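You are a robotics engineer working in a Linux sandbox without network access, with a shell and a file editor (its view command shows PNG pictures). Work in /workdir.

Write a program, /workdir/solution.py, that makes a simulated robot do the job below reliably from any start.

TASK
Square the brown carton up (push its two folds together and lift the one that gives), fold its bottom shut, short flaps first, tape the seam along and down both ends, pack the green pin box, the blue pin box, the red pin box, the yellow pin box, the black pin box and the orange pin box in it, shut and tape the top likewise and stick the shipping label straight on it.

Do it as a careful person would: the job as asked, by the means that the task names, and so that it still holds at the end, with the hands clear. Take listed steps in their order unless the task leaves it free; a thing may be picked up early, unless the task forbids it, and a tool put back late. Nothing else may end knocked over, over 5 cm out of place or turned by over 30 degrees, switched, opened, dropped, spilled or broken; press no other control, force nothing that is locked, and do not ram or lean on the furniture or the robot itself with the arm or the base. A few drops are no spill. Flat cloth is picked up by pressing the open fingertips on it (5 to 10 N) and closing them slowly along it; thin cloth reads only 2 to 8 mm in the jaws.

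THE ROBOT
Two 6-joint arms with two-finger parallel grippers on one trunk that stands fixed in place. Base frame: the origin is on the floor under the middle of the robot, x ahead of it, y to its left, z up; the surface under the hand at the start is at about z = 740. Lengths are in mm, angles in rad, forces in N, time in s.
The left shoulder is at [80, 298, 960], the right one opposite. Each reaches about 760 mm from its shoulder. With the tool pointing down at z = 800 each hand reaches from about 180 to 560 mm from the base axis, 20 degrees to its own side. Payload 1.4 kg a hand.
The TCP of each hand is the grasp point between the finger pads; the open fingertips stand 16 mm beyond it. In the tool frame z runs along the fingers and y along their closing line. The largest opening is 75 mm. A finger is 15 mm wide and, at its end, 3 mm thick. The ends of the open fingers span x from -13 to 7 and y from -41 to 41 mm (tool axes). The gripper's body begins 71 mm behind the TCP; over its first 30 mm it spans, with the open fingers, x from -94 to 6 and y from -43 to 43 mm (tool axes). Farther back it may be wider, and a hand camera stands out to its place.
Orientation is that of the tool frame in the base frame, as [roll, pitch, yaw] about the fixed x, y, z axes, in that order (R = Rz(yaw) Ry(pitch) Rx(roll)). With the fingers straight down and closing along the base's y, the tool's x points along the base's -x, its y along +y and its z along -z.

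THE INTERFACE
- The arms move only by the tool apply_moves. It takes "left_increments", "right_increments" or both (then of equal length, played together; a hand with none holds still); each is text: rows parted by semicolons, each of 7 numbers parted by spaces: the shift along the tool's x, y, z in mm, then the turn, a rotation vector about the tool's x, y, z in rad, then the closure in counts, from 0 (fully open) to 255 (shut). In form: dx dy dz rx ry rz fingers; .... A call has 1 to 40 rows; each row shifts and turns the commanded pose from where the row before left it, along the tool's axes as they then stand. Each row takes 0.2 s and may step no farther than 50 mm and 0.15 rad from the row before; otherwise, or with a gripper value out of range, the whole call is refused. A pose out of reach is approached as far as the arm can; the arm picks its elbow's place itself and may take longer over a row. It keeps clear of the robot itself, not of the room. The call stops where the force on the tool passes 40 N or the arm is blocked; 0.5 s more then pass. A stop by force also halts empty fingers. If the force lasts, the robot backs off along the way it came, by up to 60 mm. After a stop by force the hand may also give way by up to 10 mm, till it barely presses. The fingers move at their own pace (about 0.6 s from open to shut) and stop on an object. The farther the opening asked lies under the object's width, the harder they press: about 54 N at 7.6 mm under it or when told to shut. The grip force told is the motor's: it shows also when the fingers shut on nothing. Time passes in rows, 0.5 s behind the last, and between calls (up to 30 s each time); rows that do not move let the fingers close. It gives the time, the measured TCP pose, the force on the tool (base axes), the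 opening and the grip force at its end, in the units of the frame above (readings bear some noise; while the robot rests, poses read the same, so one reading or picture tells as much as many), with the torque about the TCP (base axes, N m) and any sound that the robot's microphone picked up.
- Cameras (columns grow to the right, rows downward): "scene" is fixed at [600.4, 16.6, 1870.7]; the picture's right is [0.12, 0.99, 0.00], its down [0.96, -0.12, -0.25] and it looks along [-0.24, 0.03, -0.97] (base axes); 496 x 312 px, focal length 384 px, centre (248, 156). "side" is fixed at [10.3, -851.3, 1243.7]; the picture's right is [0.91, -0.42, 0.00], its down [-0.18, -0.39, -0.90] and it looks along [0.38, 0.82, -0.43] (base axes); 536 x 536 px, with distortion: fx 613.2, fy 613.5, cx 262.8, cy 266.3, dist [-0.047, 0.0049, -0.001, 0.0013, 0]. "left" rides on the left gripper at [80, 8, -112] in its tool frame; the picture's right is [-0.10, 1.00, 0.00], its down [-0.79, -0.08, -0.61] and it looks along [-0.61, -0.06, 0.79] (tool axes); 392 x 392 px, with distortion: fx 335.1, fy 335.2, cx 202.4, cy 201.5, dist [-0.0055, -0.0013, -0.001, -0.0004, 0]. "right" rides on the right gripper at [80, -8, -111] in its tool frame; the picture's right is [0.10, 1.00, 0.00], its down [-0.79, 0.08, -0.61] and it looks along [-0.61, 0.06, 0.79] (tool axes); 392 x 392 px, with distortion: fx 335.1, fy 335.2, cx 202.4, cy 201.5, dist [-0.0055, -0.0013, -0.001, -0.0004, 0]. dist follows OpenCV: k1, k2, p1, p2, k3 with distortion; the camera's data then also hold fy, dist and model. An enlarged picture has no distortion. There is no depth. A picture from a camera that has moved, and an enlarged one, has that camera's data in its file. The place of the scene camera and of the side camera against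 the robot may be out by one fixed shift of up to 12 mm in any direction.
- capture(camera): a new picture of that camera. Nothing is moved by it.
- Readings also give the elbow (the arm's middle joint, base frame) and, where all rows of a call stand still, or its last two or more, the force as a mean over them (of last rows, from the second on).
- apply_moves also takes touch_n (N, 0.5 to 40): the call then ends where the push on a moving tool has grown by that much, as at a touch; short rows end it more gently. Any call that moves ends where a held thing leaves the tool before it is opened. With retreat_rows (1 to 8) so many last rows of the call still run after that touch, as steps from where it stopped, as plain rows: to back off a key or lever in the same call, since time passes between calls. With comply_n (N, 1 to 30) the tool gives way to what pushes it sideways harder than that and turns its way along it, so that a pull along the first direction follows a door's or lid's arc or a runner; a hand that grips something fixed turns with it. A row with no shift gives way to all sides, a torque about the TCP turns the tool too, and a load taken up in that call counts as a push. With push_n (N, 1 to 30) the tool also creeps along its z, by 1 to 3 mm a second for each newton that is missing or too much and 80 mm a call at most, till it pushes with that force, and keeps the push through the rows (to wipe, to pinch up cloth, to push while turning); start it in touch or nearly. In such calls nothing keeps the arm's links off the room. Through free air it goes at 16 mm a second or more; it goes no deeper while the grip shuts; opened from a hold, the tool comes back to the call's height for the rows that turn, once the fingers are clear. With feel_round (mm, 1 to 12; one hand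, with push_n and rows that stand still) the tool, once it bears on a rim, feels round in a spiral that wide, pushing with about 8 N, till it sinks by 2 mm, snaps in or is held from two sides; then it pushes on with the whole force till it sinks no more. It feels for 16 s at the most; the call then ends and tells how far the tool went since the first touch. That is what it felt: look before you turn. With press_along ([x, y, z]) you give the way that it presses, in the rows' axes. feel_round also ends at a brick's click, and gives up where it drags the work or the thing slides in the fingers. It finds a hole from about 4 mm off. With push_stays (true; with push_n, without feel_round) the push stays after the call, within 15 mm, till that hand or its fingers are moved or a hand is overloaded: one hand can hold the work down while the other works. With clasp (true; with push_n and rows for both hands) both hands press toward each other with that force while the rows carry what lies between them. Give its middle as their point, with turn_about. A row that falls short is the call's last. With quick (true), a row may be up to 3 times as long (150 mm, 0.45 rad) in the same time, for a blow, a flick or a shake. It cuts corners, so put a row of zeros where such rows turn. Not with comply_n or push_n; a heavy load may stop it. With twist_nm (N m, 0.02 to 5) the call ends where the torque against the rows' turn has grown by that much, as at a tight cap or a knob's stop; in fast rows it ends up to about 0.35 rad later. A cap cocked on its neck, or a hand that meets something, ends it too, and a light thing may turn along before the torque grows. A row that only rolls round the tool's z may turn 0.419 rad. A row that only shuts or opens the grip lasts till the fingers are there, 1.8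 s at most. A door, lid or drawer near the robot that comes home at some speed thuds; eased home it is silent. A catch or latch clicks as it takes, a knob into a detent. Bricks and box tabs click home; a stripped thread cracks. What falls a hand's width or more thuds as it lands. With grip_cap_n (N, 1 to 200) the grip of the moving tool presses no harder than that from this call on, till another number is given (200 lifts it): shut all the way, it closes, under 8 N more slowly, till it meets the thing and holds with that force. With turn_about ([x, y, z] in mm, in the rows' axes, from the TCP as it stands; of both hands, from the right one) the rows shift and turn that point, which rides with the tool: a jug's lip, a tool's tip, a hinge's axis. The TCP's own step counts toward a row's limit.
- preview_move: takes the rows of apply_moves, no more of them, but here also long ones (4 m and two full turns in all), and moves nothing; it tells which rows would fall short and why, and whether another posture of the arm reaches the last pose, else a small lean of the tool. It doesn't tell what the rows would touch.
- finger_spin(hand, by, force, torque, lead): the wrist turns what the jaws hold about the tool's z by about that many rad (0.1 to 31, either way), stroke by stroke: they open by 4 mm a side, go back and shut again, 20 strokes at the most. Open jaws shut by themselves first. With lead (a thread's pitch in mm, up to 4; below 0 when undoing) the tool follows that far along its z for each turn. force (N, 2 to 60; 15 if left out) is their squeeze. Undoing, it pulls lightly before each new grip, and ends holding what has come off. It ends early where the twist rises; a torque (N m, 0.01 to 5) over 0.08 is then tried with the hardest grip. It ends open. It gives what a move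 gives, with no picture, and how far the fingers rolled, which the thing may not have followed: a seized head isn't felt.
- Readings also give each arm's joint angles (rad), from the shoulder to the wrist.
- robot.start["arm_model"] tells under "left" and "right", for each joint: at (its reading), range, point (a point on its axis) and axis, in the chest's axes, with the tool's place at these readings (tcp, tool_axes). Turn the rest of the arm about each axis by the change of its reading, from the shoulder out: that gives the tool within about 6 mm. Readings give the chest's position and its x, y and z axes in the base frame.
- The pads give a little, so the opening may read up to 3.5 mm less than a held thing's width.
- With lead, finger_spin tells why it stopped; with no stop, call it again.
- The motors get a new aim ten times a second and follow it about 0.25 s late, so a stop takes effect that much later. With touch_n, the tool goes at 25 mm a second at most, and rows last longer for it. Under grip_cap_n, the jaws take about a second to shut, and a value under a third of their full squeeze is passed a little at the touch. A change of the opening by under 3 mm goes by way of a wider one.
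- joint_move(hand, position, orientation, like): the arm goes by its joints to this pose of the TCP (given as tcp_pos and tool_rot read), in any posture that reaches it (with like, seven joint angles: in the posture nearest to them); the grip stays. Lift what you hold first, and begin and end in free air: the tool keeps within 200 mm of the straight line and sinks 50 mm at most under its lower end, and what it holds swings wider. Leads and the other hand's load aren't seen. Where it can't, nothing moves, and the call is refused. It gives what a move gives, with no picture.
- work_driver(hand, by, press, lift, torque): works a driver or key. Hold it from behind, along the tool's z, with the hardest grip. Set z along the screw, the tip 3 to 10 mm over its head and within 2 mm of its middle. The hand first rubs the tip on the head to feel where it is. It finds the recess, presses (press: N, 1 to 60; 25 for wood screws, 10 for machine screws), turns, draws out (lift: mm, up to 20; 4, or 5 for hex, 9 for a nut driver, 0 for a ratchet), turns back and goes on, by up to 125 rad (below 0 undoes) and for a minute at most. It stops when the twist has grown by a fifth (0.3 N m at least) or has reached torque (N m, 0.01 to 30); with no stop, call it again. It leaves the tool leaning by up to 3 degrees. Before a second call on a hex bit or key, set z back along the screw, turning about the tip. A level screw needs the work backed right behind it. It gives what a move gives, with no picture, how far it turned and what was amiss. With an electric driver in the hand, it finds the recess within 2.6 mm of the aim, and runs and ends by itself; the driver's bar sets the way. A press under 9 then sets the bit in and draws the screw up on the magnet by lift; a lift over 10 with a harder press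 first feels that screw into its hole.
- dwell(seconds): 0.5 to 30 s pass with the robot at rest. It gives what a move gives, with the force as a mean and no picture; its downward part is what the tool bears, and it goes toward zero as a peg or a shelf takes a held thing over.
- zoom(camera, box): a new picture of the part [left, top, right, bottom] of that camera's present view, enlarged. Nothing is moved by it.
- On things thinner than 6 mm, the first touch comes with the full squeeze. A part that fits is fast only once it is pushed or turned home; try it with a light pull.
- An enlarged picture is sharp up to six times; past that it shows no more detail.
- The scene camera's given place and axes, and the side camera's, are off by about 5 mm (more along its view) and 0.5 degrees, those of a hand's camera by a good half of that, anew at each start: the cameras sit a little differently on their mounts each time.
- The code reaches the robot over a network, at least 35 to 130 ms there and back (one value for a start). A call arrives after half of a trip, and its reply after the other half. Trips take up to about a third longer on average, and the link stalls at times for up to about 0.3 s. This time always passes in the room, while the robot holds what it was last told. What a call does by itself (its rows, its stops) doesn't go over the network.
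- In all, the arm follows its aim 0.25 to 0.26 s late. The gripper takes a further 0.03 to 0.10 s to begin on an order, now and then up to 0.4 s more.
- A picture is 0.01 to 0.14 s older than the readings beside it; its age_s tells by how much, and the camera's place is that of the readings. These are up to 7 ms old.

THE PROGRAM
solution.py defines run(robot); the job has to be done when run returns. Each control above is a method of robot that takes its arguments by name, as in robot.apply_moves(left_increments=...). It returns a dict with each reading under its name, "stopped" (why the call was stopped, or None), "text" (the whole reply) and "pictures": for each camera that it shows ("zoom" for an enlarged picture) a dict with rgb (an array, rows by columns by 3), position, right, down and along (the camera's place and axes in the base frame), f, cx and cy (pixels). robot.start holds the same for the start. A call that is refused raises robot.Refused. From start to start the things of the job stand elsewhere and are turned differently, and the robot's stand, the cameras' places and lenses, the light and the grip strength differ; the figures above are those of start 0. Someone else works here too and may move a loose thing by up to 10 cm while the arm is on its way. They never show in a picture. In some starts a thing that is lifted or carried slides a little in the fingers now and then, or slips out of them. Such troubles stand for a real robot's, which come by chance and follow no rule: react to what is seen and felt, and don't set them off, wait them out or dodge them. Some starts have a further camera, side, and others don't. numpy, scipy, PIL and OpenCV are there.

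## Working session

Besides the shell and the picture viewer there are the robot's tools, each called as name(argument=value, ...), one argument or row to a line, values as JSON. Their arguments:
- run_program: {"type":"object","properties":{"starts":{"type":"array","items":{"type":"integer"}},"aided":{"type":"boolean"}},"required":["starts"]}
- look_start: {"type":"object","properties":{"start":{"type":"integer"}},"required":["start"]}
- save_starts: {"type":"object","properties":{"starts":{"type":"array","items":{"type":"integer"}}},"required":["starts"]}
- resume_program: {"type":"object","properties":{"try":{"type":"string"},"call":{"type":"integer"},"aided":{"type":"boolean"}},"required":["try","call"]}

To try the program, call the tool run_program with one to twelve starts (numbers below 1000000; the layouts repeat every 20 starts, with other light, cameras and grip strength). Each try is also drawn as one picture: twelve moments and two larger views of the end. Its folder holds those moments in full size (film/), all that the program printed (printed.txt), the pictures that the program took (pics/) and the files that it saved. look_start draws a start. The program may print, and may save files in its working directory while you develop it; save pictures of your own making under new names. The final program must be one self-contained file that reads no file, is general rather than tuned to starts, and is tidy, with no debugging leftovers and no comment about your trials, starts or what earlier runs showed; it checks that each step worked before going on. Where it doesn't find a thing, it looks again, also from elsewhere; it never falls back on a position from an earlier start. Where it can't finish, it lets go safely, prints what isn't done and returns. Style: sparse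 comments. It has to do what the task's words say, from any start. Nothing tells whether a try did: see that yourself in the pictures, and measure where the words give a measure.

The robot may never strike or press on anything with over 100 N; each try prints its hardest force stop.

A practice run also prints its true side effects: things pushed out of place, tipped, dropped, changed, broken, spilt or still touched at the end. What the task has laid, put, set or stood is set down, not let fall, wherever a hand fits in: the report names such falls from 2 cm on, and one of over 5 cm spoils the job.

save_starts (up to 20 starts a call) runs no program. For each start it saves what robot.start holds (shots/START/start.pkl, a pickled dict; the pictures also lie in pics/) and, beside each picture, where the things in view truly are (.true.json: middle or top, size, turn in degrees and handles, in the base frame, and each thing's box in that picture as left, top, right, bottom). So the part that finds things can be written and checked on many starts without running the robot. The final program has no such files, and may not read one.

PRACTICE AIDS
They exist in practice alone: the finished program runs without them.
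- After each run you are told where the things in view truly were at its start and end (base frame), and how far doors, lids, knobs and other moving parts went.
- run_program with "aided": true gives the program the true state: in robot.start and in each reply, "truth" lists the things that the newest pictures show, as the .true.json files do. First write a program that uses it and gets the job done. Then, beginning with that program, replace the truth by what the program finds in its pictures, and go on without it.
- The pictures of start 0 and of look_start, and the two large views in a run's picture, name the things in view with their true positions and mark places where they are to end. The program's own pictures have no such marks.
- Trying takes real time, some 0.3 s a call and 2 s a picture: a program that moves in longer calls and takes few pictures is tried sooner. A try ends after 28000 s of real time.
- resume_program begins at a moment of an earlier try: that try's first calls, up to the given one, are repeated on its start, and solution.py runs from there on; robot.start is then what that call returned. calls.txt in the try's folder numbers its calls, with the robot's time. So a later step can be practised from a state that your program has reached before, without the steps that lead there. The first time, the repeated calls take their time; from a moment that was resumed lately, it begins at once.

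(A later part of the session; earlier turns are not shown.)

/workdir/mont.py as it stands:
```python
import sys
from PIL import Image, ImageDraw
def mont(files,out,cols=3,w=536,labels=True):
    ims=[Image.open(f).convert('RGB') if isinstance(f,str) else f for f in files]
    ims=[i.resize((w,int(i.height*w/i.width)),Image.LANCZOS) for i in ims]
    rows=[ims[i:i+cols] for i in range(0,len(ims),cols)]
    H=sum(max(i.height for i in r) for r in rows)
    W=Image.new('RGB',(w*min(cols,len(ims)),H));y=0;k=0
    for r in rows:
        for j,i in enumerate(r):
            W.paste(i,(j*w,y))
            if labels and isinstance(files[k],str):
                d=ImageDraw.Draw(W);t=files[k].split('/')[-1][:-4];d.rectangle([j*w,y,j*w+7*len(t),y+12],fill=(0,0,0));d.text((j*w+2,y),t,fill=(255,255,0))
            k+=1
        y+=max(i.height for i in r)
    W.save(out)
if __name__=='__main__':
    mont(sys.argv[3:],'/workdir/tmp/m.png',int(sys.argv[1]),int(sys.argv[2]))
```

```bash
cd /workdir; for d in runs/046_start*; do echo $d; grep -v -E ' (roll|clasp|flat|squeezed|lifted|upright|rest1|top|over|clasped|shorts|wall|laid|down|pinch|drawing)( |$)' $d/log.txt | sed -E 's/ (backW|leftW|rightW|ltf|rtf|btf|ftf)=-?(0|1|8[89]|9[012])\b//g' | cut -c1-140 | sed -n '4,200p'; done
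```

```text
runs/046_start0
163s #92 locate 0.34 <444,18,740|7.4> from <438,13,740|6.7> C[438, 69, 742] yaw-83 tilt0 lbf=0
CHECKPOINT square call 92 t 163.3
185s #105 carried [-6.3 110.3 -10.3] [-10.6 -111.5 4.9] C[280, -43, 869] yaw-90 tilt90 lbf=0 rbf=-0
193s #109 locate 0.53 <357,-42,740|0.9> from <369,-40,740|0.0> C[280, -43, 869] yaw-90 tilt90 rbf=-0
CHECKPOINT stand_inverted call 109 t 192.8
208s #119 creased 8.60 8.80 
CHECKPOINT crease_shorts call 121 t 210.8
214s #123 locate 0.51 <358,-44,740|0.5> from <357,-42,740|0.9> C[280, -43, 869] yaw-89 tilt90 rbf=93
235s #135 locate 0.47 <369,-103,740|43.3> from <380,-105,740|44.0> C[311, -154, 869] yaw-47 tilt90 fbf=0 rbf=93
CHECKPOINT ready_bottom call 135 t 235.3
247s #142 far55 C[294, -167, 868] yaw-50 tilt87 bbf=50 fbf=-4 lbf=94 rbf=93
259s #148 far90 [24.0 42.9 180.5] C[309, -155, 869] yaw-44 tilt90 bbf=90 fbf=-1 ftf=2 lbf=95 rbf=93
268s #153 near90 [22.7 42.3 181.4] [-23.2 -63.0 177.9] C[308, -156, 869] yaw-44 tilt90 bbf=90 fbf=90 lbf=95 rbf=93
272s #155 shut [0.3 43.0 181.9] 
275s #157 locate 0.32 <368,-97,740|45.7> from <369,-103,740|43.3> C[310, -154, 869] yaw-44 tilt90 bbf=90 fbf=90 lbf=95 rbf=93
CHECKPOINT shut_bottom call 157 t 275.2
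   SOUND 179 ['heard: snap']
325s #194 started True C[310, -154, 869] yaw-44 tilt90 bbf=90 fbf=90 gun[424, -149, 1079] yaw-41 tilt91 lbf=95 rbf=93
   SOUND 216 ['heard: snap']
364s #220 ended True C[323, -163, 869] yaw-41 tilt90 bbf=90 fbf=90 gun[286, -15, 1121] yaw-36 tilt91 lbf=95 rbf=93
CHECKPOINT tape180 call 231 t 386.7
390s #233 locate 0.38 <373,-97,740|51.3> from <370,-99,740|45.7> C[321, -159, 869] yaw-39 tilt90 fbf=90 rbf=93
408s #244 carried [4.0 113.8 0.9] [-1.9 -113.0 0.5] C[291, -35, 869] yaw-92 tilt90 bbf=90 fbf=90 lbf=94 rbf=93
413s #248 locate 0.45 <369,-41,740|-1.6> from <369,-40,740|0.0> C[290, -34, 869] yaw-92 tilt90 rbf=93
433s #261 carried [-10.5 110.9 -6.6] [-11.8 -111.8 -0.4] C[374, -37, 905] yaw-88 tilt180 fbf=90 lbf=93 rbf=91
440s #265 locate 0.50 <359,-39,740|2.1> from <369,-40,740|0.0> C[374, -37, 905] yaw-88 tilt180
460s #277 carried [-10.4 113.1 -3.4] [-8.4 -109.8 -2.9] C[445, -34, 790] yaw-90 tilt90 lbf=91 rbf=90
467s #281 locate 0.52 <361,-39,740|0.8> from <369,-40,740|0.0> C[445, -35, 790] yaw-90 tilt90
CHECKPOINT stand_upright call 281 t 466.7
488s #293 locate 0.51 <367,-69,740|40.3> from <369,-70,740|40.0> C[431, -13, 790] yaw-50 tilt90
498s #303 gripped green 43.60 C[431, -13, 790] yaw-50 tilt90 fbf=90 lbf=91
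515s #314 put [30.7 -5.3 19.7] [-0.1 -0.3 0.0] C[432, -12, 790] yaw-50 tilt90 bbf=90 fbf=90 lbf=90 rbf=90
528s #322 gripped blue 43.60 C[431, -12, 790] yaw-50 tilt90
544s #333 put [30.8 -41.8 17.1] [-0.9 0.6 1.1] C[431, -12, 790] yaw-50 tilt90 bbf=90 fbf=90 lbf=90 rbf=90
560s #342 gripped red 43.50 C[429, -9, 790] yaw-50 tilt90 fbf=90 lbf=90 ltf=-2
574s #353 put [-33.3 -42.2 20.2] [-0.4 0.7 0.4] C[425, -12, 790] yaw-49 tilt90 bbf=90 fbf=90 lbf=90 rbf=90
591s #364 gripped yellow 43.50 C[425, -12, 790] yaw-49 tilt90
   STOP 366 stopped in row 16 (left hand): the held thing left the tool; the commanded pose is now the
   SOUND 366 ['heard: thud']
   STOP 369 stopped in row 2 (left hand): the arm was blocked (hand on something outside); the command
   STOP 370 stopped in row 11 (left hand): the arm was blocked (hand on something outside); the comman
   STOP 371 stopped in row 7 (left hand): the force on the tool passed its limit at 45 N (the readings
608s #373 put [-17.3 -12.8 94.9] [0.8 1.2 1.7] C[350, -121, 790] yaw-45 tilt90 fbf=90 ftf=13 lbf=90 rbf=90
626s #383 gripped black 43.60 C[351, -127, 790] yaw-47 tilt90 ftf=7
641s #394 put [31.5 -32.9 44.5] [-0.8 0.5 0.2] C[351, -127, 790] yaw-47 tilt90 fbf=90 ftf=7 lbf=90 rbf=90
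658s #404 gripped orange 46.00 C[351, -127, 790] yaw-47 tilt90 ftf=7
679s #422 gripped orange 43.40 C[351, -127, 790] yaw-47 tilt90 ftf=7
694s #433 put [-13.3 -46.5 53.0] [5.8 5.8 7.7] C[351, -132, 790] yaw-48 tilt90 bbf=90 fbf=90 ftf=13 lbf=90 rbf=90
701s #436 locate 0.16 <386,-88,740|50.2> from <367,-69,740|40.3> C[352, -133, 790] yaw-48 tilt90 ftf=8 rbf=90
719s #446 locate 0.19 <359,-121,740|46.9> from <380,-105,740|44.0> C[352, -133, 790] yaw-48 tilt90 ftf=8 rbf=90
CHECKPOINT pack call 446 t 718.8
   STOP 454 stopped in row 2 (right hand): the arm was blocked (hand on something outside); the comman
   STOP 455 stopped in row 20 (right hand): the arm was blocked (hand on something outside); the comma
740s #456 across [38.6 73.9 78.3] [60.1 -91.1 177.2] C[320, -55, 790] yaw-23 tilt90 fbf=90 ftf=8 lbf=90
742s #458 held [56.7 -86.6 172.8] C[320, -54, 790] yaw-23 tilt90 fbf=90 ftf=8 rtf=2
749s #464 far55 C[320, -54, 790] yaw-23 tilt90 fbf=90 ftf=48 lbf=90 rtf=3
   TEXT 470 left hand out of reach, approached as far as the arm can: row 3 (row 3: the arm would meet the robot's body; short by 7.0 mm and
   TEXT 471 left hand out of reach, approached as far as the arm can: row 4 (row 4: the arm would meet the robot's body; short by 10.0 mm an
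766s #472 far90 [35.5 150.9 56.7] C[320, -55, 790] yaw-22 tilt90 bbf=90 btf=79 ftf=26
774s #477 near90 [45.5 153.7 57.5] [-22.8 -26.2 94.1] C[314, -48, 790] yaw-7 tilt90 bbf=90 btf=98 ftf=26 rbf=90 rtf=-4
   TEXT 478 left hand out of reach, approached as far as the arm can: row 3 (row 3: the arm would meet the robot's body; short by 5.0 mm and
777s #479 shut [44.2 155.4 57.8] 
780s #481 locate 0.15 <353,-117,740|54.1> from <359,-121,740|46.9> C[316, -51, 790] yaw-8 tilt90 bbf=90 fbf=90 ftf=26 lbf=90 rbf=90
CHECKPOINT shut_top call 481 t 780.2
830s #514 started False C[222, -115, 790] yaw56 tilt90 btf=53 fbf=90 ftf=26 gun[394, -166, 975] yaw-54 tilt85 rbf=90
   TEXT 523 right hand out of reach, approached as far as the arm can: row 8 (row 8: the arm would meet the robot's body; short by 7.0 mm an
   TEXT 524 right hand out of reach, approached as far as the arm can: row 1 (row 1: the arm would meet the robot's body; short by 7.0 mm an
   TEXT 525 right hand out of reach, approached as far as the arm can: row 1 (row 1: the arm would meet the robot's body; short by 5.0 mm an
   TEXT 528 right hand out of reach, approached as far as the arm can: row 2 (row 2: the arm would meet the robot's body; short by 6.0 mm an
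   TEXT 529 right hand out of reach, approached as far as the arm can: row 1 (row 1: the arm would meet the robot's body; short by 4.0 mm an
   TEXT 530 right hand out of reach, approached as far as the arm can: row 4 (row 4: the arm would meet the robot's body; short by 5.0 mm an
870s #542 ended True C[239, -102, 790] yaw50 tilt90 btf=53 fbf=90 ftf=-23 gun[296, -60, 1039] yaw-29 tilt92 rbf=90 rtf=-40
   STOP 546 stopped in row 17 (right hand): the held thing left the tool; the commanded pose is now th
CHECKPOINT tape102 call 554 t 891.5
896s #557 locate 0.01 <313,-109,740|43.6> from <310,-86,740|54.1> C[218, 445, 890] yaw142 tilt89 bbf=90 btf=53 fbf=90 ftf=-13 rbf=90 rtf=-49
   TEXT 559 left hand out of reach, approached as far as the arm can: row 1 (row 1: the arm would meet the robot's body; short by 14.0 mm an
   TEXT 560 left hand out of reach, approached as far as the arm can: row 1 (row 1: the arm would meet the robot's body; short by 26.0 mm an
   TEXT 561 left hand out of reach, approached as far as the arm can: row 1 (row 1: the arm would meet the robot's body; short by 18.0 mm an
   TEXT 562 left hand out of reach, approached as far as the arm can: row 1 (row 1: the arm would meet the robot's body; short by 19.0 mm an
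913s #568 carried [-38.6 83.1 56.3] [-7.2 -115.6 10.3] C[355, -80, 796] yaw104 tilt90 fbf=90 ftf=-2 lbf=90 rtf=-36
921s #573 locate 0.18 <362,-56,740|0.5> from <369,-40,740|0.0> C[250, 486, 899] yaw159 tilt74 bbf=90 btf=53 fbf=90 ftf=-7 rbf=90 rtf=-51
933s #585 pinched [1.8 -31.0 16.9] [-4.3 -0.3 5.0] 
948s #594 lying [-3.4 -36.3 21.0] [0.3 0.2 0.6] C[249, 484, 900] yaw158 tilt75 bbf=90 btf=53 fbf=90 ftf=-7 rbf=90 rtf=-51
   SOUND 595 ['heard: thud, thud, thud, thud']
959s #599 pressed [-16.7 30.2 -24.4] C[495, 1075, 50] yaw-59 tilt90 gun[349, -305, 767] yaw-149 tilt175
965s #602 freed C[495, 1075, 50] yaw-59 tilt90 gun[349, -305, 767] yaw-149 tilt175
970s #605 wiped C[495, 1075, 50] yaw-59 tilt90 gun[349, -305, 767] yaw-149 tilt175
977s #607 locate 0.19 <362,-64,740|0.5> from <362,-56,740|0.5> C[495, 1075, 50] yaw-59 tilt90 gun[349, -305, 767] yaw-149 tilt175
CHECKPOINT stick_label call 607 t 976.8
Traceback (most recent call last):
  File "<string>", line 126, in stages
  File "/workdir/src/j_label.py", line 89, in return_gun
    self.take_gun(PLAIN_GRASPS, [self.gun_home])
    ~~~~~~~~~~~~~^^^^^^^^^^^^^^^^^^^^^^^^^^^^^^^
  File "/workdir/src/f_gun.py", line 102, in take_gun
    self.look_for_gun()
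    ~~~~~~~~~~~~~~~~~^^
  File "/workdir/src/f_gun.py", line 96, in look_for_gun
    raise Failed("the tape gun was not found")
<run_path>.Failed: the tape gun was not found

runs/046_start9
   TEXT 37 right hand out of reach, approached as far as the arm can: row 1 (row 1: the arm would meet the robot's body; short by 5.0 mm and
CHECKPOINT park_gun call 49 t 86.1
CHECKPOINT clear_work_spot call 49 t 86.1
197s #101 locate 0.18 <290,34,740|-2.2> from <310,56,740|-1.5> C[315, 69, 742] yaw-92 tilt0 gun[492, -445, 769] yaw74 tilt0
CHECKPOINT square call 101 t 196.9
221s #114 carried [-16.6 102.4 -3.9] [-12.5 -97.1 6.2] C[323, 80, 742] yaw-93 tilt0 backW=149 lbf=0 leftW=31 rbf=0
229s #118 locate 0.11 <315,-43,740|-1.9> from <321,-40,740|0.0> C[323, 80, 742] yaw-93 tilt0 gun[492, -445, 769] yaw74 tilt0
CHECKPOINT stand_inverted call 118 t 229.0
243s #126 creased 7.70 7.10 
CHECKPOINT crease_shorts call 128 t 246.7
250s #130 locate 0.09 <310,-71,740|-3.6> from <315,-43,740|-1.9> C[323, 80, 742] yaw-93 tilt0 gun[492, -445, 769] yaw74 tilt0
273s #141 locate -0.05 <338,-191,740|21.6> from <332,-174,740|32.1> C[323, 80, 742] yaw-93 tilt0 gun[492, -445, 769] yaw74 tilt0
CHECKPOINT ready_bottom call 141 t 273.3
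286s #147 far55 C[323, 80, 742] yaw-93 tilt0 backW=149 bbf=0 rbf=0 rightW=31
299s #153 far90 [20.9 95.8 106.9] C[323, 80, 742] yaw-93 tilt0 backW=149 bbf=0 rbf=0 rightW=31
308s #158 near90 [17.6 95.2 105.3] [-35.2 -69.4 153.9] C[323, 80, 742] yaw-93 tilt0 backW=149 bbf=0 rbf=0 rightW=31
312s #160 shut [-7.3 107.7 95.8] 
316s #162 locate 0.04 <361,-207,740|12.8> from <338,-191,740|21.6> C[323, 80, 742] yaw-93 tilt0 backW=149 bbf=0 fbf=0 leftW=31 rbf=0
CHECKPOINT shut_bottom call 162 t 315.5
   STOP 170 stopped in row 3 (right hand): the force on the tool passed its limit at 44 N (the reading
   STOP 181 stopped in row 3 (right hand): the force on the tool passed its limit at 46 N (the reading
   STOP 192 stopped in row 3 (right hand): the force on the tool passed its limit at 48 N (the reading
   STOP 203 stopped in row 3 (right hand): the force on the tool passed its limit at 44 N (the reading
Traceback (most recent call last):
  File "<string>", line 126, in stages
  File "/workdir/src/h_tape.py", line 117, in tape
    self.take_gun([TAPING_GRASP])
    ~~~~~~~~~~~~~^^^^^^^^^^^^^^^^
  File "/workdir/src/f_gun.py", line 120, in take_gun
    raise Failed("the tape gun could not be taken up")
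<run_path>.Failed: the tape gun could not be taken up
```

```bash
cd /workdir
cd runs/046_start0; ls s*.png | tr '\n' ' ' | cut -c1-700; echo; sed -n '364,372p' calls.txt | cut -c1-200; python3 /workdir/mont.py 5 320 $(ls s*.png | grep -E 'put|ended|far55' | head -5); cd ../046_start9; grep -E 'squeezed|lifted|upright|flat|rest1' log.txt | cut -c1-170
```

```text
s01_over_side.png s02_locate.png s03_locate.png s04_locate.png s05_locate.png s06_far55_side.png s07_far90_side.png s08_locate.png s09_ended_side.png s10_locate.png s11_locate.png s12_locate.png s13_locate.png s14_locate.png s15_put_side.png s16_put_side.png s17_put_side.png s18_put_side.png s19_put_side.png s20_put_side.png s21_locate.png s22_locate.png s23_across_side.png s24_held_side.png s25_far55_side.png s26_far90_side.png s27_locate.png s28_ended_side.png s29_locate.png s30_locate.png s31_over_side.png s32_lying_side.png s33_pressed_side.png s34_freed_side.png s35_wiped_side.png s36_locate.png 

364 591.2 s capture
365 592.4 s apply_moves
366 596.1 s apply_moves
367 600.5 s apply_moves
368 601.5 s apply_moves
369 602.8 s apply_moves
370 605.4 s apply_moves
371 607.2 s apply_moves
372 608.4 s apply_moves
93s #51 flat 0.29 <298,135,740|-0.0> C[302, 130, 742] yaw-90 tilt0 gun[492, -445, 769] yaw74 tilt0
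113s #61 flat 0.31 <302,107,740|-0.6> C[310, 101, 742] yaw-91 tilt0 gun[492, -445, 769] yaw74 tilt0
131s #69 flat 0.31 <311,94,740|-1.5> C[318, 88, 742] yaw-91 tilt0 gun[492, -445, 769] yaw74 tilt0
147s #77 squeezed -3.85 4.78 [16.6 107.3 0.9] [11.9 -274.5 2.7] [0.6 25.7 -0.4] [-1.9 -27.0 0.7] 
151s #78 lifted 8.99 [17.0 107.5 0.7] [14.7 -260.4 61.6] [-0.2 24.9 -1.3] [-3.2 -27.0 7.8] 
161s #84 upright [16.9 109.2 -0.7] [16.4 -93.3 145.9] 
165s #86 rest1 
```

View /workdir/tmp/m.png

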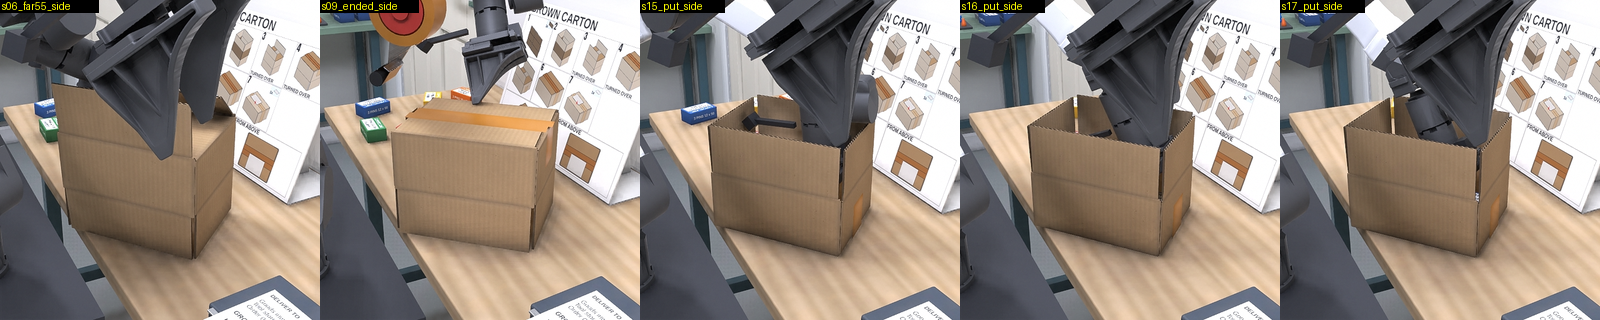

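```bash
cd /workdir && cd runs/046_start9 && grep -E ' (top|over|clasp) ' log.txt | head -4 | cut -c1-150; ls s*.png | head -3; ls film | head -20; python3 /workdir/mont.py 3 400 $(ls s*.png | head -2) $(ls film/*.png | tail -1); cd ../046_start0; sed -n '/gripped yellow/,/put/p' log.txt | cut -c1-260; grep -E ' roll ' log.txt | head -36 | awk '{print $2,$4,$5,$6,$7,$8,$9,$10,$11,$12}' | tr '\n' ';'
```

```text
178s #93 top 
187s #97 over C[315, 69, 742] yaw-92 tilt0 backW=155 btf=0 fbf=0 ftf=0 lbf=0 leftW=25 ltf=0
197s #101 clasp (27,40,0) 0.86 
197s #101 clasp (35,50,0) 0.00 
s01_over_side.png
s02_locate.png
s03_locate.png
00_0s.png
01_19s.png
02_59s.png
03_78s.png
04_107s.png
05_131s.png
06_164s.png
07_197s.png
08_234s.png
09_279s.png
10_344s.png
11_393s.png
591s #364 gripped yellow 43.50 C[425, -12, 790] yaw-49 tilt90 btf=1
   STOP 366 stopped in row 16 (left hand): the held thing left the tool; the commanded pose is now the
   SOUND 366 ['heard: thud']
   STOP 369 stopped in row 2 (left hand): the arm was blocked (hand on something outside); the command
   STOP 370 stopped in row 11 (left hand): the arm was blocked (hand on something outside); the comman
   STOP 371 stopped in row 7 (left hand): the force on the tool passed its limit at 45 N (the readings
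608s #373 put [-17.3 -12.8 94.9] [0.8 1.2 1.7] C[350, -121, 790] yaw-45 tilt90 fbf=90 ftf=13 lbf=90 leftW=88 ltf=-1 rbf=90 rtf=-0
#175 -92 12 [-6.0 -89.0 10.3] [3.0 -1.8 0.0] 3;#176 -92 12 [-4.7 -90.3 10.7] [5.3 -2.9 0.0] 2;#177 -100 28 [2.6 -100.0 28.4] [5.3 -2.9 0.0] 2;#178 -145 20 [-1.1 -142.6 19.0] [5.3 -2.9 0.0] 2;#179 -145 -52.00 [2.5 -144.4 -43.8] [3.8 -3.2 -4.9] 2;#180 -127 -52.00 [-2.1 -131.5 -56.4] [4.9 -3.2 -2.2] 2;#181 -125 -52.00 [-0.4 -125.7 -55.0] [5.1 0.0 -0.5] 2;#182 -125 -38 [0.8 -122.8 -42.2] [4.7 0.0 2.1] 3;#183 -125 -25 [0.7 -122.8 -28.0] [4.3 0.0 3.9] 2;#184 -125 -13 [0.5 -122.6 -12.8] [4.1 0.0 3.7] 3;#185 -125 -13 [0.3 -122.5 -12.3] [3.9 0.0 3.3] 2;#186 -125 -13 [0.2 -123.2 -12.8] [3.8 0.0 3.1] 2;#187 -124 6 [-1.7 -122.7 3.9] [4.7 0.0 4.4] 2;#188 -114 15 [-1.1 -115.7 13.5] [5.3 1.0 5.4] 2;#189 -104 15 [1.3 -107.3 21.5] [4.5 3.0 1.5] 2;#190 -104 12 [-1.4 -101.6 11.5] [5.2 1.6 0.0] 3;#191 -104 12 [-1.3 -102.6 11.7] [5.9 0.7 0.0] 2;#192 -80 12 [0.9 -81.4 11.9] [5.4 1.6 0.0] 3;#193 -55 12 [1.5 -53.7 12.3] [4.6 0.8 0.0] 3;#199 -15 12 [1.8 -16.6 12.5] [3.7 1.7 0.0] 3;#200 25 12 [-0.8 25.5 12.4] [4.1 1.4 0.0] 4;#201 55 12 [-0.8 49.8 11.6] [4.5 4.6 0.0] 3;#202 80 12 [0.5 77.4 10.9] [4.3 6.1 0.0] 3;#203 93 12 [3.0 92.3 11.8] [2.8 6.5 0.0] 3;#204 103 12 [1.8 103.9 11.7] [1.9 6.0 0.0] 3;#205 103 12 [1.4 103.4 12.0] [1.2 5.7 0.0] 2;#206 103 12 [-1.0 100.4 13.2] [1.7 7.3 0.0] 2;#207 120 12 [-0.1 117.5 13.1] [1.8 8.8 0.0] 2;#208 130 2 [-3.0 125.4 4.9] [3.6 11.6 -1.7] 2;#209 130 -10 [3.0 132.8 -3.4] [1.8 9.9 -5.7] 2;#210 127 -10 [3.3 128.4 -14.6] [0.1 0.0 -2.9] 2;#211 127 -10 [-3.5 117.7 -11.1] [1.9 0.0 -2.2] 3;#212 127 -24 [-3.0 118.1 -19.0] [3.4 0.0 -5.2] 3;#213 127 -38 [-1.8 117.5 -36.7] [4.3 0.0 -6.0] 2;#214 127 -54.00 [-1.0 118.3 -54.1] [4.8 0.0 -5.9] 3;#215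 127 -52.00 [0.0 116.9 -54.6] [4.8 0.0 -4.4] 2;
```

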